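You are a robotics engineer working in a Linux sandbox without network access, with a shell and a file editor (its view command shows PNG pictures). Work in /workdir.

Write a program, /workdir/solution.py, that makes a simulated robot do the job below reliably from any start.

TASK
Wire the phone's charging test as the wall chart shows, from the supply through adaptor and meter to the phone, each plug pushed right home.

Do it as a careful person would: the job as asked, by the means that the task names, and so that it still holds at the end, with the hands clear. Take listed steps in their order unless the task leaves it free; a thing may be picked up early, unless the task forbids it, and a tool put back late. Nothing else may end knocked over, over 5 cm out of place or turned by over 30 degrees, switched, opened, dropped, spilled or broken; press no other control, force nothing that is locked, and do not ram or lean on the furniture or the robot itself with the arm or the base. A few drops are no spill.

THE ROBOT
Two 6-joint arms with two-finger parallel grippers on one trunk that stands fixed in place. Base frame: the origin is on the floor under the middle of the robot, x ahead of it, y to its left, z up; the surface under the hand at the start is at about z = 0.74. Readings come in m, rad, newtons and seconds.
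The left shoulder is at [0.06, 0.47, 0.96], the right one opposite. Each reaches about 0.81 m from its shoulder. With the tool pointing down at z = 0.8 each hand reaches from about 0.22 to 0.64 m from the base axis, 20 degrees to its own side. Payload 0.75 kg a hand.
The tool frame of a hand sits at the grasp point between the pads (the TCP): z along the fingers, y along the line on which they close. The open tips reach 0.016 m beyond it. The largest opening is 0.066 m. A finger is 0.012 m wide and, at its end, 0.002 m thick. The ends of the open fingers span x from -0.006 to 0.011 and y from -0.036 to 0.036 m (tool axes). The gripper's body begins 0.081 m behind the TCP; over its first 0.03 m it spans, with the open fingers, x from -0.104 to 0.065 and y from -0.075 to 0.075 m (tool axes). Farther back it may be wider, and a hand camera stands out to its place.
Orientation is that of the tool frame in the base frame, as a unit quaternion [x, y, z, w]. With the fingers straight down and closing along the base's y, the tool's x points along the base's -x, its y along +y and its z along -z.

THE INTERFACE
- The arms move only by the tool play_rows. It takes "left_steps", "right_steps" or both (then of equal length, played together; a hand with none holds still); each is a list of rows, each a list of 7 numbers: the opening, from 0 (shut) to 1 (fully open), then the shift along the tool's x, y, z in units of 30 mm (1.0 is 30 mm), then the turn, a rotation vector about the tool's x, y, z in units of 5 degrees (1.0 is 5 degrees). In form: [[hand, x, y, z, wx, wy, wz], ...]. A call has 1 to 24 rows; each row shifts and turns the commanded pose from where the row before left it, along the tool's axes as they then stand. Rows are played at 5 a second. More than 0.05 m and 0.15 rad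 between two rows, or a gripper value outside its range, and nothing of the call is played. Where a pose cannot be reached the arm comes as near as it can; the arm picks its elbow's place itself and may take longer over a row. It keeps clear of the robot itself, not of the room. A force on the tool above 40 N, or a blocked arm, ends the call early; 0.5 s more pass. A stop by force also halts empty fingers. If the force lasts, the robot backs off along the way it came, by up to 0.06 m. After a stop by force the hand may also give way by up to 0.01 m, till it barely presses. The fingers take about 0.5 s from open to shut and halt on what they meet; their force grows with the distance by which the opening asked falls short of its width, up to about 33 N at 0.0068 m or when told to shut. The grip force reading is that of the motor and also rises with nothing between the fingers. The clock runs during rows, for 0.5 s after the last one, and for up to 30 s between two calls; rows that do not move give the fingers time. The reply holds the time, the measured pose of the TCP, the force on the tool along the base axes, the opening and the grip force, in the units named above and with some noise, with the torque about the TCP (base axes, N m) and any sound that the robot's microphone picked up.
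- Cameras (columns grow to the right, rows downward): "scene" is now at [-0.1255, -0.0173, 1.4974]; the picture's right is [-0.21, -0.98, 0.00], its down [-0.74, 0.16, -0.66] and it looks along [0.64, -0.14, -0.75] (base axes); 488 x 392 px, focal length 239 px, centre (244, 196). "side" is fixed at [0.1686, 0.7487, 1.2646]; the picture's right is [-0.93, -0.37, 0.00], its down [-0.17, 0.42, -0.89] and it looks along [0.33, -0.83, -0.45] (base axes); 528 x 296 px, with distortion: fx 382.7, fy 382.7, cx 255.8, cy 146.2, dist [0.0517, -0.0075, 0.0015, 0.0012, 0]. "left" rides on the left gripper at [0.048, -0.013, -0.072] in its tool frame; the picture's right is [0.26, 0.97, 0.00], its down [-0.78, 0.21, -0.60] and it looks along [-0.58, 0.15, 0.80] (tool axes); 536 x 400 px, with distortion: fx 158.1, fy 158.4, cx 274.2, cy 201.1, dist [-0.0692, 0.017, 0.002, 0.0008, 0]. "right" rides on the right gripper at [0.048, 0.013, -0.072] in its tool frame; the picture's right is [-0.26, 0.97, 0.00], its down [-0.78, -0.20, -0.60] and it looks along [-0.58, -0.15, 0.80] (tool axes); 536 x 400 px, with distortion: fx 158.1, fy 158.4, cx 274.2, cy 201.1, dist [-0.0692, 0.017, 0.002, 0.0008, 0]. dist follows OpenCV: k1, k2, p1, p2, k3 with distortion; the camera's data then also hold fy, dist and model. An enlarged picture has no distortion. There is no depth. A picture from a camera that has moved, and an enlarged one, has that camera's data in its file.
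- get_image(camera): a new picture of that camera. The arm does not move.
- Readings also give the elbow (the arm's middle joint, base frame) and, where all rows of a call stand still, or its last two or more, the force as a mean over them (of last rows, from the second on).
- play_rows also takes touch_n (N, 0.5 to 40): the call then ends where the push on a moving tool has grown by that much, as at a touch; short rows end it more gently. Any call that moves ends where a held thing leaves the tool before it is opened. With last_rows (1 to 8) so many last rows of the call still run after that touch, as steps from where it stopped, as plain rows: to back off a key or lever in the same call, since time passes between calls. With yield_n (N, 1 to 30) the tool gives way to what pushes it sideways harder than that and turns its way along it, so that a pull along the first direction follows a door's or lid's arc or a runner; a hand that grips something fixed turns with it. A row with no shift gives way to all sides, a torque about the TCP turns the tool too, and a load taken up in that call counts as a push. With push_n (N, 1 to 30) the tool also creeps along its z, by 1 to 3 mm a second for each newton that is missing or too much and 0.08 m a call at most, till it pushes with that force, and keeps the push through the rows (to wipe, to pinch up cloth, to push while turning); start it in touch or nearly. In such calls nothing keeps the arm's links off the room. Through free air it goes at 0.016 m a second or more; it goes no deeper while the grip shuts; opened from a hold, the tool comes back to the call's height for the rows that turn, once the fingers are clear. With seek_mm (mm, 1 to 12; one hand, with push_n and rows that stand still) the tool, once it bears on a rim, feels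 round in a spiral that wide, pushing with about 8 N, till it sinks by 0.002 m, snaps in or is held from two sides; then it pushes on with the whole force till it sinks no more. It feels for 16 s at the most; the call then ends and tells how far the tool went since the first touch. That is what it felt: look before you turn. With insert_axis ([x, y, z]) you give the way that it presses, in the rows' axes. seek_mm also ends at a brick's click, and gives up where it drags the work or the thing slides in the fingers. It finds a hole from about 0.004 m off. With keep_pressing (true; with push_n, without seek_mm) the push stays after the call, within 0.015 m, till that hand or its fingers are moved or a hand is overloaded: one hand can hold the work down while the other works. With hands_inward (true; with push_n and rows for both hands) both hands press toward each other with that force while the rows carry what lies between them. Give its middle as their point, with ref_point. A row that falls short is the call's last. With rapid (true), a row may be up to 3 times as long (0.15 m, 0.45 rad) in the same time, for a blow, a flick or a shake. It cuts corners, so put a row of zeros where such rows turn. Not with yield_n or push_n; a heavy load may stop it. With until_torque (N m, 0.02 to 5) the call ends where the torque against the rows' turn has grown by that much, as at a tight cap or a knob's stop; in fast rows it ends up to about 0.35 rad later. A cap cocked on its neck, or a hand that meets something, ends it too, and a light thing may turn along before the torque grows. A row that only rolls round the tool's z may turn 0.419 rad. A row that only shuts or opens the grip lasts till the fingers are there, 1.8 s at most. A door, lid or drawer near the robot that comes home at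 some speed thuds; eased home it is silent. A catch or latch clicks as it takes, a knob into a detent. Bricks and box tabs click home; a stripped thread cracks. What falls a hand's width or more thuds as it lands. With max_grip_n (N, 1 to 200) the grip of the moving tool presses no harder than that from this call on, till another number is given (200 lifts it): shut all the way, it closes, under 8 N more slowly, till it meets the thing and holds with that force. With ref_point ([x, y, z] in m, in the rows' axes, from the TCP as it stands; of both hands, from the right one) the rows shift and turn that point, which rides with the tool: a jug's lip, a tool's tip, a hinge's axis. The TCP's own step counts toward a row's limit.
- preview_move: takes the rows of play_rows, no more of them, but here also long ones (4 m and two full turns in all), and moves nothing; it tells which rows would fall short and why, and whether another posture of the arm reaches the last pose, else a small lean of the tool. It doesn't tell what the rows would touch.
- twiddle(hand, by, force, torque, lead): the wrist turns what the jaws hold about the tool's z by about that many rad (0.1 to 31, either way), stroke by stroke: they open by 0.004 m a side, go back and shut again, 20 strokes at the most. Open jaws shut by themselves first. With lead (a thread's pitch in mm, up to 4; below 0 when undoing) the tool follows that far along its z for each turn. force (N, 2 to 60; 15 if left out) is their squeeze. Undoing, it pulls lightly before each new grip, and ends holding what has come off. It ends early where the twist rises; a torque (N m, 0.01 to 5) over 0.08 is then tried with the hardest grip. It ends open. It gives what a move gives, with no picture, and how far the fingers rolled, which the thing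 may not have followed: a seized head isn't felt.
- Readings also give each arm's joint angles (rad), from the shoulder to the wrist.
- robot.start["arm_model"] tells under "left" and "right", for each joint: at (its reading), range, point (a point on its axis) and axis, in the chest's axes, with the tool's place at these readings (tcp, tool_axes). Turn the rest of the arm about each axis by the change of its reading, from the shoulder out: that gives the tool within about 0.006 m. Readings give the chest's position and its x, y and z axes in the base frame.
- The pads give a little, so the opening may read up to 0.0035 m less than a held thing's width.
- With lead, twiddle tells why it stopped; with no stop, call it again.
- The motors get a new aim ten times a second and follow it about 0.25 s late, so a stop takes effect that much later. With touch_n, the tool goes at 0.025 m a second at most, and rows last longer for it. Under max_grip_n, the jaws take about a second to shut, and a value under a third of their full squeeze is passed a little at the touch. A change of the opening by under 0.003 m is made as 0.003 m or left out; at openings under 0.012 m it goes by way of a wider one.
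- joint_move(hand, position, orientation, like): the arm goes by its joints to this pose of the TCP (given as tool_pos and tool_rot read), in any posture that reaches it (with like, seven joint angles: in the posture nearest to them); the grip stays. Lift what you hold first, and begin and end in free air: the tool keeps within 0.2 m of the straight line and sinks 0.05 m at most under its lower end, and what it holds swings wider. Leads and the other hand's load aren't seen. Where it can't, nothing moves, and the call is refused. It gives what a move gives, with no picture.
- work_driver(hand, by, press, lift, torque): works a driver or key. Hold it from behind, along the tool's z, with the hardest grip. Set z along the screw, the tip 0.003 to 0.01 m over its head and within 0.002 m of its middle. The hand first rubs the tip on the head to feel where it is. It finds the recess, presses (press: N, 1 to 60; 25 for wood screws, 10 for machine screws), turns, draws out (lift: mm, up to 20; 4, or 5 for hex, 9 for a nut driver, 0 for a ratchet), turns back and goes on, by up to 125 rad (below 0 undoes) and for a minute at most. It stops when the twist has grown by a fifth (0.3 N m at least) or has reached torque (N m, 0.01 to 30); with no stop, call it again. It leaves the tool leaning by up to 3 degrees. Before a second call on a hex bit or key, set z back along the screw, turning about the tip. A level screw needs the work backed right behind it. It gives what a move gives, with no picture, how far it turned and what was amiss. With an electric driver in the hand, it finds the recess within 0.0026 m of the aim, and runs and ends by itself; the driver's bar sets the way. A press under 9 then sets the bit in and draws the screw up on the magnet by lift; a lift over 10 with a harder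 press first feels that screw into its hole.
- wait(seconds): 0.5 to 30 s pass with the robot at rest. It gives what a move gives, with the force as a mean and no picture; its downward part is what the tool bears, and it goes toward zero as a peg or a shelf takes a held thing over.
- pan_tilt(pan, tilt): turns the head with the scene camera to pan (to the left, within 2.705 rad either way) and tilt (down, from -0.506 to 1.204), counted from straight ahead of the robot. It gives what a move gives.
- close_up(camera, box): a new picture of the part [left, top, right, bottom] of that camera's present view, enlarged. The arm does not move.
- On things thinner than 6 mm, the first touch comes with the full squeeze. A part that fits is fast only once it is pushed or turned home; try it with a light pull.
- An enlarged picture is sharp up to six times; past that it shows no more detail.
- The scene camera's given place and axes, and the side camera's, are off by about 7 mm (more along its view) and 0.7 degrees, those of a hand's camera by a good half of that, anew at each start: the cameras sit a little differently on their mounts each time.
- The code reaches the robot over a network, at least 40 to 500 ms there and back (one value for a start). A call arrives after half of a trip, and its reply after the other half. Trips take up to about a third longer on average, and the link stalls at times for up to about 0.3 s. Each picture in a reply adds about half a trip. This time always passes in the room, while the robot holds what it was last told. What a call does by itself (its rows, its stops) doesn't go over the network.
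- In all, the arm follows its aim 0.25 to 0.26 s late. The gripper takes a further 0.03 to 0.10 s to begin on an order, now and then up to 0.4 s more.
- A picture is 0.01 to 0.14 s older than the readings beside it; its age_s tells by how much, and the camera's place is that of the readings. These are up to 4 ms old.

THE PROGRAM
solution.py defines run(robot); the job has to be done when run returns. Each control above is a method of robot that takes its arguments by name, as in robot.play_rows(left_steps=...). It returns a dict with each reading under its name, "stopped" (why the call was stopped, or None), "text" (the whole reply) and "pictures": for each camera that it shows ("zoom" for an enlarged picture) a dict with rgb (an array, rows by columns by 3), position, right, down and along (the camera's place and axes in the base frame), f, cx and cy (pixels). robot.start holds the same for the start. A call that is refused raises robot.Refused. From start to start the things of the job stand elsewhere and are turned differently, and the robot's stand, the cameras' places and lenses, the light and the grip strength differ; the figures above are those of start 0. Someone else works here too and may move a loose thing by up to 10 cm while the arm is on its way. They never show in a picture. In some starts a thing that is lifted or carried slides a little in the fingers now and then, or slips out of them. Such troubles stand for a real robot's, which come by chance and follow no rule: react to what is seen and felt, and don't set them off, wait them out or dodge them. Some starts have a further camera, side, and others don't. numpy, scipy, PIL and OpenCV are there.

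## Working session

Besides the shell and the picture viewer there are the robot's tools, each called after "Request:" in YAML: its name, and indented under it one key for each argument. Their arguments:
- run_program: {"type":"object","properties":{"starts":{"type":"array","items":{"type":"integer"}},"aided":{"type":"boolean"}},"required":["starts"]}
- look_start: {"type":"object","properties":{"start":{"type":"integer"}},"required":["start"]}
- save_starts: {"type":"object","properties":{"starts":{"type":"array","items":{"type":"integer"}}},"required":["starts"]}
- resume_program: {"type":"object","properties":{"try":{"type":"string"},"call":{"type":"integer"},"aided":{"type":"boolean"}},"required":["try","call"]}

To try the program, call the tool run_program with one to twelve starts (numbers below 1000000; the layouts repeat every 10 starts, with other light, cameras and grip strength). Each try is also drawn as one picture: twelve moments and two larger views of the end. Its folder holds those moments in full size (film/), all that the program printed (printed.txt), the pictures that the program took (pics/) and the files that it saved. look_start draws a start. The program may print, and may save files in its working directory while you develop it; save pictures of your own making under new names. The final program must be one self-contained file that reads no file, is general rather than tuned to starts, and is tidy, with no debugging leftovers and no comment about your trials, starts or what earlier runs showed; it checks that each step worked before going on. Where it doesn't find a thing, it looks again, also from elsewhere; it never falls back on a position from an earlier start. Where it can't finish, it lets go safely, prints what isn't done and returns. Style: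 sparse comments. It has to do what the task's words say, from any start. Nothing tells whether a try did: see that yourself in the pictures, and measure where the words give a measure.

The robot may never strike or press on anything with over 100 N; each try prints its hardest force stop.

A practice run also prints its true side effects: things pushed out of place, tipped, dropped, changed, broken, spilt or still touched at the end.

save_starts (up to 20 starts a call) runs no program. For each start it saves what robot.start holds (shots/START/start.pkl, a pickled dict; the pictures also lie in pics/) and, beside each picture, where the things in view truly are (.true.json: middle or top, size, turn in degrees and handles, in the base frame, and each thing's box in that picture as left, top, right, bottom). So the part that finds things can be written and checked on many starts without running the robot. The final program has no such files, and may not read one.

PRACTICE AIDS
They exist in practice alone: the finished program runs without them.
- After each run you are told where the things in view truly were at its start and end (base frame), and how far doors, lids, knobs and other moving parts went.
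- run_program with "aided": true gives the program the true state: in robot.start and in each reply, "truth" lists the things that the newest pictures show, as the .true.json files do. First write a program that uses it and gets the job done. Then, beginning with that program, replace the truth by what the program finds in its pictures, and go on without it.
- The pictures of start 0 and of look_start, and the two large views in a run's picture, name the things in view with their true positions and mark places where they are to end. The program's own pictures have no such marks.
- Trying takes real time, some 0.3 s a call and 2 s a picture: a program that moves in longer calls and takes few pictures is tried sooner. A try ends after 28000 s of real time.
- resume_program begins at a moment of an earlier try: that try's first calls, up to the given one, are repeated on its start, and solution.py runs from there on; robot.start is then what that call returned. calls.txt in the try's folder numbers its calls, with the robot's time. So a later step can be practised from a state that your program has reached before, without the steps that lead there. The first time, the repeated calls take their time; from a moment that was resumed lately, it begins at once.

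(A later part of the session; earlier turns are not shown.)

```bash
cd /workdir; ls dev; cat dev/build.sh; wc -l dev/p*.py; ls runs/011_start11 runs/011_start11/pics; cat runs/011_start11/log.txt; cat runs/011_start11/printed.txt
```

```text
adaptor.pkl
an1.py
an2.py
an3.py
an4.py
ba.py
build.sh
dbg.py
e1.py
e2.py
e3.py
e4.py
e5.py
e6.py
fba.py
fba2.py
lib0.py
meter.pkl
mont.py
old_p2.txt
old_p3.txt
p1_geom.py
p2_fit.py
p3_model.py
p4_arm.py
p5_see.py
p6_job.py
p9_dbg.py
pba.py
phba.py
phba2.py
phone.pkl
supply.pkl
t1.py
util.py
#!/bin/bash
cd /workdir
if [ "$1" = final ]; then cat dev/p[1-8]_*.py | grep -v '#dbg' > solution.py; else cat dev/p[1-9]_*.py > solution.py; fi
python3 -m py_compile solution.py && wc -l solution.py
  104 dev/p1_geom.py
  175 dev/p2_fit.py
  223 dev/p3_model.py
  173 dev/p4_arm.py
   89 dev/p5_see.py
  283 dev/p6_job.py
   38 dev/p9_dbg.py
   63 dev/pba.py
   33 dev/phba.py
   29 dev/phba2.py
 1210 total
runs/011_start11:
calls.txt
film
film.png
log.txt
pics
printed.txt
s001_adaptor.jpg
s002_meter.jpg
solution.py

runs/011_start11/pics:
000_left.json
000_left.png
000_right.json
000_right.png
000_scene.json
000_scene.png
000_side.json
000_side.png
005_scene.json
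005_scene.png
006_zoom.json
006_zoom.png
007_zoom.json
007_zoom.png
[5 6s] #1 adaptor (0.46, 324.0) [ 0.52 -0.03  0.75] [ 0.54 -0.03  0.74] []
[6 6s] #2 meter (0.2, 312.0) [ 0.52 -0.22  0.74] [ 0.52 -0.22  0.74] []
Traceback (most recent call last):
  File "solution.py", line 1039, in run
    job.survey()
    ~~~~~~~~~~^^
  File "solution.py", line 833, in survey
    raise Setback("the %s is not found" % name)
<run_path>.Setback: the meter is not found
```

```bash
cd /workdir; cat dev/p1_geom.py dev/p2_fit.py
```

```text
"""Wires the charging test: supply -> adaptor -> meter -> phone."""
import numpy as np
import cv2
from scipy.linalg import block_diag
from scipy.spatial import ConvexHull
from scipy.spatial.transform import Rotation

MM = 0.001
DEG = np.pi / 180
X, Y, Z = np.eye(3)


# ---------------------------------------------------------------- poses

def rot(vector):
    return Rotation.from_rotvec(vector).as_matrix()


def rotvec(matrix):
    return Rotation.from_matrix(matrix[:3, :3]).as_rotvec()


def pose(place=(0, 0, 0), axes=np.eye(3)):
    T = np.eye(4)
    T[:3, :3], T[:3, 3] = axes, place
    return T


def inv(T):
    return pose(-T[:3, :3].T @ T[:3, 3], T[:3, :3].T)


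def carry(T, points):
    return np.asarray(points) @ T[:3, :3].T + T[:3, 3]


def nudge(step):
    return pose(step[:3], rot(step[3:]))


def step_of(T):
    return np.r_[T[:3, 3], rotvec(T)]


def unit(v):
    return v / np.maximum(np.linalg.norm(v, axis=-1, keepdims=True), 1e-12)


def spread(mm, deg, frame=np.eye(4)):
    """Square root of the covariance of a pose that may shift along and turn about the axes of frame."""
    R, p = frame[:3, :3], frame[:3, 3]
    adjoint = np.block([[R, np.cross(p, R.T).T], [np.zeros((3, 3)), R]])
    return adjoint * np.r_[np.ones(3) * mm * MM, np.ones(3) * deg * DEG]


# ---------------------------------------------------------------- pictures

def tone(rgb):
    return np.log(np.asarray(rgb, np.float32) + 12)


class View:
    def __init__(self, picture):
        self.rgb = np.ascontiguousarray(picture["rgb"])
        self.size = np.array(self.rgb.shape[1::-1])
        self.f = np.array([picture["f"], picture.get("fy", picture["f"])])
        self.centre = np.array([picture["cx"], picture["cy"]]) - 0.5
        self.dist = np.array(picture.get("dist", np.zeros(5)), float)
        axes = np.array([picture[k] for k in ("right", "down", "along")]).T
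        self.pose = pose(picture["position"], Rotation.from_matrix(axes).as_matrix())
        self.tone = tone(cv2.GaussianBlur(self.rgb.astype(np.float32), (0, 0), 0.7))
        self.hidden = np.zeros(self.rgb.shape[:2], np.uint8)

    def pixels(self, points):
        """Points in the camera's frame -> pixels."""
        points = np.asarray(points)
        xy = np.clip(points[..., :2] / np.maximum(points[..., 2:], 1e-3), -8, 8)
        if self.dist.any():
            k1, k2, p1, p2, k3 = self.dist
            x, y = xy[..., 0], xy[..., 1]
            r2 = x * x + y * y
            k = 1 + r2 * (k1 + r2 * (k2 + r2 * k3))
            xy = np.stack([x * k + 2 * p1 * x * y + p2 * (r2 + 2 * x * x),
                           y * k + p1 * (r2 + 2 * y * y) + 2 * p2 * x * y], -1)
        return xy * self.f + self.centre

    def sees(self, uv, margin=3):
        inside = np.all((uv >= margin) & (uv <= self.size - 1 - margin), axis=-1)
        at = np.clip(np.round(uv).astype(int), 0, self.size - 1)
        return inside & (self.hidden[at[..., 1], at[..., 0]] == 0)

    def hide(self, points, margin):
        """Marks what lies behind a convex body, given by its corners in the camera's frame."""
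        hull = cv2.convexHull(np.round(self.pixels(points)).astype(np.int32))
        cv2.fillConvexPoly(self.hidden, hull, 1)
        cv2.polylines(self.hidden, [hull], True, 1, max(1, int(2 * margin * self.f[0])))


def sample(image, uv):
    flat = np.asarray(uv, np.float32).reshape(-1, 2)
    rows = -(-len(flat) // 1024)
    grid = np.resize(flat, (rows, 1024, 2))
    out = cv2.remap(image, grid, None, cv2.INTER_LINEAR, borderMode=cv2.BORDER_REPLICATE)
    return out.reshape(rows * 1024, -1)[:len(flat)].reshape(np.shape(uv)[:-1] + image.shape[2:])


# ---------------------------------------------------------------- fitting outlines to pictures

class Edges:
    """Points on outlines. Going across one (along `across`) the tone changes by `first`,
    and `width` farther on by `second`; with neither given, any change will do."""

    FIELDS = ("at", "along", "across", "width", "first", "second", "tag")

    def __init__(self, *values):
        self.__dict__.update(zip(self.FIELDS, values))

    def __add__(self, other):
        return Edges(*(np.concatenate([getattr(self, k), getattr(other, k)]) for k in self.FIELDS))

    def __getitem__(self, keep):
        return Edges(*(getattr(self, k)[keep] for k in self.FIELDS))

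    def __len__(self):
        return len(self.at)

    def moved(self, T):
        R = T[:3, :3].T
        return Edges(carry(T, self.at), self.along @ R, self.across @ R, self.width, self.first, self.second, self.tag)


def edges(at, along, across, colours=None, width=0.0, tag=""):
    n = len(at)
    steps = np.zeros((2, 3))
    if colours:
        steps[:len(colours) - 1] = np.diff(tone(colours), axis=0)
    return Edges(at, *(np.broadcast_to(v, (n, 3)) for v in (along, across)), np.full(n, width),
                 np.tile(steps[0], (n, 1)), np.tile(steps[1], (n, 1)), np.full(n, tag, "U12"))


def line(a, b, across, colours=None, width=0.0, tag="", gap=2 * MM):
    a, b = np.array(a, float), np.array(b, float)
    n = max(3, int(np.linalg.norm(b - a) / gap))
    return edges(a + np.outer((np.arange(n) + 0.5) / n, b - a), unit(b - a), across, colours, width, tag)


def circle(centre, radius, colours, width=0.0, tag="", n=28):
    angle = (np.arange(n) + 0.5) * 2 * np.pi / n
    out = np.outer(np.cos(angle), Y) + np.outer(np.sin(angle), Z)
    return edges(centre + radius * out, np.cross(X, out), out, colours, width, tag)


def frame_of(centre, wide, high, colours, width=0.0, tag="", corner=0.6 * MM, gap=2 * MM):
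    sides = []
    for out, reach, run, half in ((Y, wide, Z, high), (-Y, wide, Z, high), (Z, high, Y, wide), (-Z, high, Y, wide)):
        middle, end = centre + out * reach / 2, run * (half / 2 - corner)
        sides.append(line(middle - end, middle + end, out, colours, width, tag, gap))
    return sum(sides[1:], sides[0])


def lay(view, shape):
    """Pixel, picture normal and half band width of each edge point (camera frame)."""
    uv = view.pixels(shape.at)
    run = unit(view.pixels(shape.at + 1e-4 * shape.along) - uv)
    normal = np.stack([run[:, 1], -run[:, 0]], 1)
    scale = np.sum((view.pixels(shape.at + 1e-4 * shape.across) - uv) * normal, 1) / 1e-4
    return uv, normal * np.where(scale < 0, -1, 1)[:, None], np.abs(scale) * shape.width / 2


def likeness(shape, first, second):
    """Filter response and its quality (0 to 1) for the tone changes found at the two borders of each edge."""
    a, b = shape.first[:, None], shape.second[:, None]
    banded = b.any(-1)
    expected = np.sqrt(np.sum(a * a + b * b, -1))
    found = np.sqrt(np.sum(first * first, -1) + banded * np.sum(second * second, -1))
    response = np.where(expected > 0, np.sum(a * first + b * second, -1) / np.maximum(expected, 1e-6), found)
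    cosine = np.clip(response / np.maximum(found, 1e-6), 0, 1)
    return response, np.tanh(np.maximum(response, 0) / (0.08 + 0.18 * expected)) * cosine ** 4


def measure(view, shape, reach):
    """Finds each edge point along its normal, within about `reach` pixels."""
    uv, normal, half = lay(view, shape)
    span = int(np.ceil(2.5 * reach)) + 2
    offsets = np.arange(-span, span + 1.0)
    run = np.stack([-normal[:, 1], normal[:, 0]], 1)

    def change(shift):
        at = uv[:, None] + (offsets + shift[:, None])[..., None] * normal[:, None]
        return sum(k * sample(view.tone, at + d * normal[:, None] + s * run[:, None])
                   for d, k in ((-2, -1), (-1, -1), (1, 1), (2, 1)) for s in (-1.3, 0, 1.3)) / 6

    response, quality = likeness(shape, change(-half), change(half))
    before, here, after = response[:, :-2], response[:, 1:-1], response[:, 2:]
    where = offsets[1:-1] + 0.5 * (before - after) / np.minimum(before - 2 * here + after, -1e-6)
    peak = (here > before) & (here >= after)
    merit = peak * quality[:, 1:-1] * np.sqrt(np.maximum(here, 0)) * np.exp(-0.5 * np.minimum((where / reach) ** 2, 50))
    best = np.arange(len(uv)), merit.argmax(1)
    found = uv + np.clip(where[best], -span, span)[:, None] * normal
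    return found, normal, quality[:, 1:-1][best] * peak[best] * view.sees(found)


class Fit:
    """Pose of a thing in the camera's frame, with the support that it has in the pictures.
    The columns of `doubt` are the ways in which pose and (from the seventh row on) size may be off."""

    def __init__(self, views, thing, start, doubt, reaches=(8, 5, 3, 2, 1.5), seed=None):
        def placed(state, part):
            step = doubt @ state
            return carry(start @ nudge(step[:6]), part.at + thing.stretch(part, step[6:]))

        def misses(state):
            return np.concatenate([np.sum((view.pixels(placed(state, part)) - uv) * normal, 1)
                                   for view, part, uv, normal, _ in found])

        state = np.zeros(doubt.shape[1]) if seed is None else np.array(seed, float)
        for reach in reaches:
            T = start @ nudge((doubt @ state)[:6])
            whole, found = thing.edges(T), []
            for view in views:
                part = whole[view.sees(view.pixels(placed(state, whole)))]
                if len(part):
                    seen = part.moved(T)
                    seen.at = placed(state, part)
                    found.append((view, part, *measure(view, seen, reach)))
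            if not found:
                break
            quality = np.concatenate([f[4] for f in found])
            for _ in range(4):
                miss = misses(state)
                slope = np.stack([misses(state + d) - miss for d in 0.01 * np.eye(len(state))], 1) / 0.01
                weight = quality / (1 + (miss / (0.6 * reach)) ** 2) ** 2 / max(1.0, 0.5 * reach) ** 2
                information = slope.T @ (weight[:, None] * slope) + np.eye(len(state))
                state = state - np.linalg.solve(information, slope.T @ (weight * miss) + state)
        step = doubt @ state
        self.state, self.pose, self.size = state, start @ nudge(step[:6]), step[6:]
        self.drawn = [(f[0], placed(state, f[1])) for f in found]  #dbg
        self.tags = np.concatenate([f[1].tag for f in found]) if found else np.zeros(0, "U12")
        self.agreement = quality * np.exp(-0.5 * (misses(state) / 1.2) ** 2) if found else np.zeros(0)
        self.score = self.agreement.sum() - 0.5 * state @ state
        self.doubt = doubt @ np.linalg.cholesky(np.linalg.inv(information)) if found else doubt

    def support(self, tag=None):
        """Mean agreement of the points in view, and how many these are."""
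        agreement = self.agreement if tag is None else self.agreement[self.tags == tag]
        return agreement.sum() / max(len(agreement), 1), len(agreement)


def search(views, thing, start, doubt, tries=3, reaches=(6, 4, 3, 2, 1.5)):
    """Fit from the picture shifts at which the shape matches best."""
    view = views[0]
    whole = thing.edges(start)
    part = whole[np.all(np.abs(view.pixels(carry(start, whole.at)) - view.size / 2) < 0.6 * view.size, axis=1)]
    if len(part) < 6:
        return Fit(views, thing, start, doubt, reaches)
    part = part[np.linspace(0, len(part) - 1, min(len(part), 160)).astype(int)]
    uv, normal, half = lay(view, part.moved(start))
    middle = part.at.mean(0)
    slope = np.stack([view.pixels(carry(start @ nudge(0.01 * d[:6]), middle)) for d in doubt.T], 1)
    slope = (slope - view.pixels(carry(start, middle))[:, None]) / 0.01
    scatter = slope @ slope.T + np.eye(2)
    limit = np.minimum(2.6 * np.sqrt(np.diag(scatter)), 150)
    pitch = max(2.0, limit.max() / 25)
    grid = np.stack(np.meshgrid(*(np.arange(-(k // pitch), k // pitch + 1) * pitch for k in limit)), -1)
    shifts = grid.reshape(-1, 2)
    soft = cv2.GaussianBlur(view.tone, (0, 0), 0.6 * pitch)
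    at = uv[:, None] + shifts

    def change(shift):
        return (sample(soft, at + ((shift + pitch)[:, None] * normal)[:, None])
                - sample(soft, at + ((shift - pitch)[:, None] * normal)[:, None]))

    score = np.sum(likeness(part, change(-half), change(half))[1] * view.sees(at), 0)
    score = score * np.exp(-0.02 * np.sum(shifts @ np.linalg.inv(scatter) * shifts, 1))
    score = score.reshape(grid.shape[:2]).astype(np.float32)
    peaks = np.flatnonzero(score >= cv2.dilate(score, np.ones((5, 5), np.uint8)))
    peaks = peaks[np.argsort(-score.ravel()[peaks])[:tries]]
    fits = [Fit(views, thing, start, doubt, reaches, slope.T @ np.linalg.solve(scatter, shifts[k])) for k in peaks]
    return max(fits, key=lambda fit: fit.score)
```

```bash
cd /workdir; cat dev/p3_model.py dev/p4_arm.py
```

```text
# ---------------------------------------------------------------- what the things look like

MAT, RIM, HOLE = (215, 135, 50), (155, 145, 140), (52, 33, 14)
BLUE, YELLOW, WHITE = (42, 64, 112), (158, 120, 9), (192, 182, 172)
RED, BLACK, GREY = (165, 32, 18), (36, 25, 18), (100, 100, 85)
TABLE, SOCKET_HEIGHT = 0.74, 42.4 * MM


def silhouette(low, high, radius, eye, colours, tag="case", gap=4 * MM, ways=(0, 1, 2)):
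    """Outline of a box with rounded edges as seen from eye."""
    low, high = np.array(low, float), np.array(high, float)
    lines = []
    for k in ways:
        i, j = (k + 1) % 3, (k + 2) % 3
        for si, sj in ((1, 1), (1, -1), (-1, 1), (-1, -1)):
            core = np.array([high[n] - radius if s > 0 else low[n] + radius for n, s in ((i, si), (j, sj))])
            to_eye = eye[[i, j]] - core
            turn = np.arccos(min(radius / np.linalg.norm(to_eye), 1))
            for angle in np.arctan2(to_eye[1], to_eye[0]) + np.array([turn, -turn]):
                out = np.zeros(3)
                out[[i, j]] = np.cos(angle), np.sin(angle)
                if out[i] * si >= 0 and out[j] * sj >= 0:
                    a, b = np.zeros((2, 3))
                    a[[i, j]] = b[[i, j]] = core + radius * out[[i, j]]
                    inset = radius if len(ways) > 1 else 0
                    a[k], b[k] = low[k] + inset, high[k] - inset
                    lines.append(line(a, b, out, colours, tag=tag, gap=gap))
    return sum(lines[1:], lines[0])


def slot(centre, wide, high, face, tag):
    return frame_of(centre, wide, high, (HOLE, RIM, face), 0.6 * MM, tag, gap=0.8 * MM)


def jack(centre, radius, ring, face, tag, inner=2.75 * MM):
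    return (circle(centre, inner, (HOLE, RIM, ring), 0.6 * MM, tag, 16)
            + circle(centre, radius, (ring, RIM, face) if face is BLUE else (ring, face), 0.6 * MM * (face is BLUE), tag))


class Solid:
    """A convex body that hides what lies behind it."""

    def __init__(self, corners):
        self.corners = np.asarray(corners)
        self.planes = np.unique(np.round(ConvexHull(self.corners).equations, 6), axis=0)

    def hides(self, points, eye, margin=0.4 * MM):
        here = points @ self.planes[:, :3].T + self.planes[:, 3] - margin
        there = self.planes[:, :3] @ eye + self.planes[:, 3] - margin
        cut = here / np.where(np.abs(here - there) > 1e-9, here - there, 1e-9)
        enter = np.where(here > 0, np.where(there > 0, 2, cut), 0).max(1)
        return enter < np.where((here <= 0) & (there > 0), cut, 1).min(1)


class Tube(Solid):
    """A bar along x. Each end is (x, width, height, corner radius) in mm."""

    def __init__(self, back, front, flats=3):
        quarter = np.r_[np.zeros(flats), np.linspace(0, np.pi / 2, 7), np.full(flats, np.pi / 2)]
        reach_z = np.minimum((np.arange(len(quarter)) + 0.5) / (flats + 0.5), 1)
        reach_y = reach_z[::-1]

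        def around(y, z):
            return np.stack([np.zeros(4 * len(y)), np.r_[y, -y[::-1], -y, y[::-1]], np.r_[z, z[::-1], -z, -z[::-1]]], 1)

        self.out = around(np.cos(quarter), np.sin(quarter))
        self.back, self.front = (MM * (x * X + around(reach_y * (w / 2 - r), reach_z * (h / 2 - r)) + r * self.out)
                                 for x, w, h, r in (back, front))
        self.run = np.cross(X, self.out)
        self.normal = unit(np.cross(self.run, self.front - self.back))
        self.corners = np.vstack([self.back, self.front])
        sides = np.c_[self.normal, -np.sum(self.normal * self.back, 1)]
        self.planes = np.vstack([sides, [-1, 0, 0, back[0] * MM], [1, 0, 0, -front[0] * MM]])
        self.spaced = np.linalg.norm(self.back - np.roll(self.back, 1, 0), axis=1) > 1e-5

    def outline(self, eye, colours, tag, ends=(True, True), count=16):
        facing = np.sum(self.normal * (eye - self.back), 1)
        parts = []
        for i in np.flatnonzero(facing * np.roll(facing, 1) < 0):
            share = facing[i] / (facing[i] - facing[i - 1])
            a, b, out = (v[i] + share * (v[i - 1] - v[i]) for v in (self.back, self.front, self.normal))
            parts.append(edges(a + np.outer(np.linspace(0.06, 0.94, count), b - a), unit(b - a), out, colours, tag=tag))
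        for ring, way, wanted in ((self.back, -X, ends[0]), (self.front, X, ends[1])):
            open_end = way @ (eye - ring[0]) > 0
            across = self.normal if open_end else np.tile(way, (len(ring), 1))
            rim = self.spaced & wanted & ((facing > 0) != open_end)
            crease = self.spaced & wanted & open_end & (facing > 0)
            parts.append(edges(ring[rim], self.run[rim], across[rim], colours, tag=tag))
            parts.append(edges(ring[crease], self.run[crease], across[crease], tag="crease"))
        return sum(parts[1:], parts[0])


class Thing:
    def stretch(self, part, size):
        return 0


class Box(Thing):
    """A device. Its frame stands on the table under the middle of its front, x pointing into it."""

    def __init__(self, name, size, radius, colour, foot, sockets, marks=()):
        self.name, self.radius, self.colour, self.foot = name, radius * MM, colour, foot
        self.low, self.high = MM * np.array([0, -size[1] / 2, 1]), MM * np.array([size[0], size[1] / 2, size[2]])
        self.sockets = {label: np.array([0, y * MM, SOCKET_HEIGHT]) for label, (y, _) in sockets.items()}
        marks = [draw(self.sockets[label], colour, label) for label, (_, draw) in sockets.items()] + list(marks)
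        self.marks = sum(marks[1:], marks[0])
        self.size_doubt = np.zeros((0, 0))

    def edges(self, T):
        case = silhouette(self.low, self.high, self.radius, inv(T)[:3, 3], (self.colour, MAT), gap=3 * MM)
        foot = case[case.at[:, 2] < 5 * MM]
        foot = edges(foot.at, foot.along, foot.across, (self.colour, self.foot), tag="foot")
        return case[case.at[:, 2] >= 5 * MM] + foot + self.marks


class Phone(Thing):
    """The phone on its stand, in a frame like a Box's. Its width, its length and the stand's width are fitted."""

    name, FRAME, GLASS = "phone", (80, 80, 105), (38, 38, 38)

    def __init__(self):
        self.low, self.high = MM * np.array([0, -48, 0]), MM * np.array([160, 48, 50])
        self.sockets = {"IN": SOCKET_HEIGHT * Z}
        self.width, self.length, self.stand = 74 * MM, 158 * MM, 60.5 * MM
        self.size_doubt = MM * np.array([[2, 0, 0], [0, 3, 0], [2, 0, 0.7]])

    def edges(self, T):
        eye = inv(T)[:3, 3]
        upright = pose((0.5 * MM + self.length / 2) * X, np.array([Z, Y, -X]).T)
        plan = self.width / MM, self.length / MM, 9.0
        slab, slab_eye = Tube((38.2, *plan), (46.0, *plan), 6), carry(inv(upright), eye)
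        case = slab.outline(slab_eye, None, "case", count=4)
        case = case[case.tag == "case"].moved(upright)
        stand = silhouette((14.9 * MM, -self.stand / 2, 0.3 * MM), (0.12, self.stand / 2, 0.036), 1.2 * MM, eye,
                           ((38, 32, 36), (80, 42, 14)), "stand", 1.5 * MM)
        stand = stand[(stand.at[:, 0] < 0.019) & ~slab.hides(carry(inv(upright), stand.at), slab_eye, 2 * MM)]
        glass = line(MM * np.array([0.9, -24, 46.4]), MM * np.array([0.9, 24, 46.4]), X,
                     (self.FRAME, RIM, self.GLASS), 0.6 * MM, "glass")
        return (case[np.abs(case.at[:, 0] - 0.073) > 0.033] + stand + glass
                + narrow_slot(self.sockets["IN"], self.FRAME, "IN"))

    def stretch(self, part, size):
        x, y = part.at[:, 0], part.at[:, 1]
        case, stand = part.tag == "case", part.tag == "stand"
        return (np.outer(np.clip(y / 0.025, -1, 1) * (case * size[0] + stand * size[2]) / 2, Y)
                + np.outer(case * (x > 0.1) * size[1], X))


def wide_slot(centre, face, tag):
    return slot(centre, 13.8 * MM, 6.25 * MM, face, tag)


def narrow_slot(centre, face, tag):
    return slot(centre, 10.15 * MM, 4.2 * MM, face, tag)


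def make_devices():
    def jack_of(ring, radius):
        return lambda centre, face, tag: jack(centre, radius * MM, ring, face, tag)

    knobs = [circle(MM * np.array([0, y, 78.4]), 11.27 * MM, (BLACK, WHITE), tag="knob") for y in (-28, 28)]
    volts = frame_of(122.2 * MM * Z, 103.4 * MM, 45.2 * MM, (BLACK, WHITE), 0, "display", 2 * MM, 4 * MM)
    reading = frame_of(70.3 * MM * Z, 68.2 * MM, 20.8 * MM, (GREY, BLACK, YELLOW), MM, "display", 2 * MM)
    return [Box("supply", (200, 126.2, 155), 4.3, WHITE, (60, 34, 12),
                {"-": (25, jack_of(BLACK, 8.13)), "+": (-25, jack_of(RED, 8.13))}, knobs + [volts]),
            Box("adaptor", (89.2, 159, 76.8), 4.6, BLUE, (90, 52, 18),
                {"-": (51.8, jack_of(BLACK, 8.63)), "+": (5, jack_of(RED, 8.63)), "OUT": (-49.8, wide_slot)}),
            Box("meter", (68.4, 114.2, 95.9), 4.85, YELLOW, (60, 34, 12),
                {"IN": (29.7, narrow_slot), "OUT": (-29.7, wide_slot)}, [reading]),
            Phone()]


class Plug(Thing):
    """Its frame lies in the middle of the body's front, x along the pin."""

    def __init__(self, kind, width, height, length, pin):
        self.kind, self.width, self.height, self.length = kind, width * MM, height * MM, length * MM
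        self.pin = pin[0] * MM
        self.body = Tube((-length, width, height, 2.7), (0, width, height, 2.7))
        self.sleeve = Tube((-length - 9.5, 4.6, 4.6, 2.3), (-length, 6.8, 6.8, 3.4))
        self.cord = Tube((-length - 35, 16, 16, 8), (-length - 9, 4, 4, 2))
        self.metal = Tube((0, *pin[1:]), pin)
        self.screen = None

    def edges(self, T):
        eye = inv(T)[:3, 3]
        body = self.body.outline(eye, None, "body", count=20)
        sleeve = self.sleeve.outline(eye, None, "sleeve", (False, False), 10)
        whole = (body[~self.sleeve.hides(body.at, eye) & ~self.cord.hides(body.at, eye)]
                 + sleeve[~self.body.hides(sleeve.at, eye)])
        return whole[~self.screen(carry(T, whole.at))] if self.screen else whole


TEST = Plug("test", 11, 11, 28, (16, 4, 4, 2))
WIDE = Plug("wide", 17, 9, 24, (9, 12, 4.5, 0.3))
NARROW = Plug("narrow", 12.7, 8.2, 23, (7, 8.6, 2.8, 0.3))


class Fingers(Thing):
    """The finger tips in the tool's frame."""

    TIP = np.array([[8.7, 0, 16.9], [8.7, 1.8, 16.9], [-1.2, 0, 16.5], [-1.2, 1.8, 16.5]])
    ROOT = np.array([[15.9, 3.6, -20], [15.9, 18.5, -20], [-14.1, 3.6, -20], [-14.1, 18.5, -20]])
    KNUCKLE = np.array([[x, y, z] for x, y, z in ((17, 8, -24), (19, 30, -22), (20, 40, -30), (22, 42, -55), (22, 6, -55),
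                                                  (-22, 6, -55), (-22, 42, -55), (-18, 40, -28))])

    def __init__(self, opening):
        def both(points):
            return [(MM * points + opening / 2 * Y) * (1, side, 1) for side in (1, -1)]

        self.corners = both(np.vstack([self.TIP, self.ROOT]))
        self.bodies = both(np.vstack([self.TIP, self.TIP + 1.6 * (self.ROOT - self.TIP)])) + both(self.KNUCKLE)

    def edges(self, T):
        eye, parts, colours = inv(T)[:3, 3], [], ((50, 35, 28), MAT)
        for side, (back_in, back_out, front_in, _, _, root_out, root_in, _) in zip((1, -1), self.corners):
            parts.append(line(back_out, (back_out + 3 * root_out) / 4, side * Y, colours, gap=MM))
            parts.append(line(back_in, back_out, Z, colours, gap=0.5 * MM))
            if side * (eye[1] - back_in[1]) < 6 * MM:
                parts += [line(back_in, front_in, Z, colours, gap=MM), line(front_in, root_in, -X, colours, gap=MM)]
        return sum(parts[1:], parts[0])


# ---------------------------------------------------------------- the arms

class Setback(Exception):
    """A step has not worked."""


def tool_axes(pitch, yaw=0.0):
    """Fingers down, then leaning forward by pitch and turned by yaw."""
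    return rot(yaw * Z) @ rot(-pitch * Y) @ np.diag([-1.0, 1.0, -1.0])


def shifted(T, shift):
    return pose(T[:3, 3] + shift, T[:3, :3])


class Arm:
    """Moves in joint space and allows for the sag and the friction of each joint."""

    JOINTS = [0, 1, 3, 4, 5, 6]
    FRICTION = np.array([3.5, 14, 7, 5, 5, 5]) / 1000
    STIFFNESS = np.array([60, 120, 200, 14, 35, 10.0])
    FULL = 0.066

    def __init__(self, robot, side):
        self.robot, self.side, self.sign = robot, side, 1 if side == "left" else -1
        model, chest = robot.start["arm_model"][side], np.array(robot.start["chest position"])
        self.zero, self.limits = np.array(model["at"])[self.JOINTS], np.array(model["range"])[self.JOINTS]
        self.points, self.axes = np.array(model["point"])[self.JOINTS] + chest, unit(np.array(model["axis"])[self.JOINTS])
        self.tool = pose(model["tcp"] + chest, Rotation.from_matrix(np.array(model["tool_axes"]).T).as_matrix())
        self.sag = np.array([0, -16, -5, 0, 0, 0]) / 1000
        self.q = self.aim = np.array(robot.start[side + "_joint angles"])[self.JOINTS]
        self.command, self.way = self.forward(self.q)[0], np.zeros(6)
        self.opening = self.gap = robot.start[side + "_opening"]
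        self.rest = self.solve(pose((0.25, 0.55 * self.sign, 1.1), tool_axes(0)), (-0.4, -0.5, 2, 0, 1.6, -0.4))
        self.heard = ""

    def forward(self, q):
        """Tool pose and Jacobian."""
        R, p, points, axes = np.eye(3), np.zeros(3), [], []
        for turn, axis, point in zip(rot(self.axes * (q - self.zero)[:, None]), self.axes, self.points):
            points.append(R @ point + p)
            axes.append(R @ axis)
            R, p = R @ turn, p + R @ (point - turn @ point)
        T = pose(p, R) @ self.tool
        return T, np.vstack([np.cross(axes, T[:3, 3] - points).T, np.transpose(axes)])

    def solve(self, goal, q, strict=True):
        """Joint angles near q for a tool pose; None if it is out of reach."""
        q = np.array(q, float)
        for _ in range(60):
            T, J = self.forward(q)
            miss = np.r_[goal[:3, 3] - T[:3, 3], rotvec(goal @ inv(T))]
            if np.abs(miss).max() < 2e-6:
                return q
            step = np.linalg.solve(J.T @ J + 1e-6 * np.eye(6), J.T @ miss)
            q = np.clip(q + step * min(1, 0.4 / np.abs(step).max()), *(self.limits + (0.03, -0.03)).T)
        return None if strict and np.abs(miss).max() > 5e-4 else q

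    def postures(self, goal):
        """The joint angles for a tool pose with the wrist bent either way."""
        wrist = goal[:3, 3] - 0.2 * goal[:3, 2] - self.points[1]
        if np.linalg.norm(wrist) > 0.602:
            return []
        turn = -self.sign * np.arctan2(wrist[1], wrist[0])
        for seed in ((turn, 0.5, 1.7, 0, 1, 0), (turn, 0.5, 1.7, 0, -0.5, 0), (turn, 0.5, 1.7, 0, 1, 2),
                     (turn, 0.5, 1.7, 0, 1, -2)):
            q = self.solve(goal, seed)
            if q is not None:
                other = q.copy()
                other[[3, 5]] -= np.pi * np.where(q[[3, 5]] > 0, 1, -1)
                other[4] = -q[4]
                return [k for k in (q, self.solve(goal, other)) if k is not None]
        return []

    @property
    def pose(self):
        return self.forward(self.q)[0]

    def take(self, reply, expected=None):
        """The encoders are coarse: within one of their steps the expected angles are believed."""
        q = np.array(reply[self.side + "_joint angles"])[self.JOINTS]
        self.q = q if expected is None else np.clip(expected, q - 0.0011, q + 0.0011)
        self.aim = self.solve(self.command, self.q, strict=False)
        self.gap, self.force = reply[self.side + "_opening"], np.array(reply[self.side + "_wrist_force"])
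        self.heard += reply["text"]

    def jump(self, q):
        """The robot's own joint move, which also makes the commanded pose known again."""
        self.command = self.forward(q)[0]
        self.take(self.robot.joint_move(hand=self.side, position=self.command[:3, 3].tolist(),
                                        orientation=Rotation.from_matrix(self.command[:3, :3]).as_quat().tolist(),
                                        like=np.insert(q, 2, 0).tolist()))
        self.way = np.zeros(6)

    def play(self, aims, expected=None, **options):
        """Sends joint aims as rows. Returns whether they ran through."""
        poses, last = [], self.aim
        for aim in aims:
            a, b = self.forward(last)[0], self.forward(aim)[0]
            step = step_of(inv(a) @ b)
            count = int(max(np.linalg.norm(step[:3]) / 0.04, np.linalg.norm(step[3:]) / 0.12)) + 1
            poses += [self.forward(last + (aim - last) * (k + 1) / count)[0] for k in range(count)]
            last = aim
        for first in range(0, len(poses), 24):
            rows, before = [], self.command
            for T in poses[first:first + 24]:
                step = step_of(inv(self.command) @ T)
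                rows.append([min(self.opening / self.FULL, 1.0), *(step[:3] / 0.03).tolist(), *(step[3:] / (5 * DEG)).tolist()])
                self.command = T
            reply = self.robot.play_rows(**{self.side + "_steps": rows}, **options)
            if reply["stopped"]:
                note("STOP", reply["stopped"])  #dbg
                self.take(reply)
                self.command, self.aim, self.way = self.forward(self.q + self.sag)[0], self.q + self.sag, np.zeros(6)
                return False
            self.take(reply, expected)
        return True

    def follow(self, postures, pace=0.025):
        """Goes through the postures, `pace` m a row, and eases into the last."""
        aims, q, way = [], self.q, self.way
        for number, goal in enumerate(postures, 1):
            change = goal - q
            way = np.where(np.abs(change) > 0.0003, np.sign(change), way)
            length = np.linalg.norm(self.forward(goal)[0][:3, 3] - self.forward(q)[0][:3, 3])
            count = int(max(length / pace, np.abs(change).max() / (5 * pace))) + 1
            shares = np.arange(1, count + 1) / count
            if number == len(postures) and length > 3 * MM:
                shares = np.sin(np.pi / 2 * np.arange(1, count + 3) / (count + 2.6)) / np.sin(np.pi / 2 * (count + 2) / (count + 2.6))
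            aims += [q + change * share + self.sag + way * self.FRICTION for share in shares]
            q = goal
        if not self.play(aims, q):
            raise Setback("the %s hand met something" % self.side)
        self.way = way
        if np.abs(self.q - q).max() < 0.1:
            self.sag = np.clip(self.aim - self.q - way * self.FRICTION, -0.045, 0.02)

    def posture_for(self, goal, near=None):
        q = self.solve(goal, self.q if near is None else near)
        if q is None:
            raise Setback("out of the %s hand's reach" % self.side)
        return q

    def line(self, *goals):
        """Postures along straight lines through the goals."""
        postures, T, q = [], self.pose, self.q
        for goal in goals:
            shift, turn = goal[:3, 3] - T[:3, 3], rotvec(goal @ inv(T))
            count = int(np.linalg.norm(shift) / 0.03) + 1
            for share in np.arange(1, count + 1) / count:
                q = self.posture_for(pose(T[:3, 3] + share * shift, rot(share * turn) @ T[:3, :3]), q)
                postures.append(q)
            T = goal
        return postures

    def go(self, *goals, pace=0.02):
        self.follow(self.line(*goals), pace)

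    def arrive(self, goal, direction, pace=0.006):
        """Reaches goal with every joint last moving as it does when the tool goes on in this direction."""
        q = self.posture_for(goal)
        rate = np.linalg.solve(self.forward(q)[1], np.r_[direction, 0, 0, 0])
        way = np.sign(rate)
        if np.all(way * (q - self.q) > np.where(way == self.way, 0, 2 * self.FRICTION)):
            self.follow([q], pace)
        else:
            self.follow([q - way * np.maximum(np.abs(rate) * 8 * MM, 1.5 * self.FRICTION), q], pace)

    def grip(self, opening):
        self.opening = opening
        self.play([self.aim] * 4, self.q)
```

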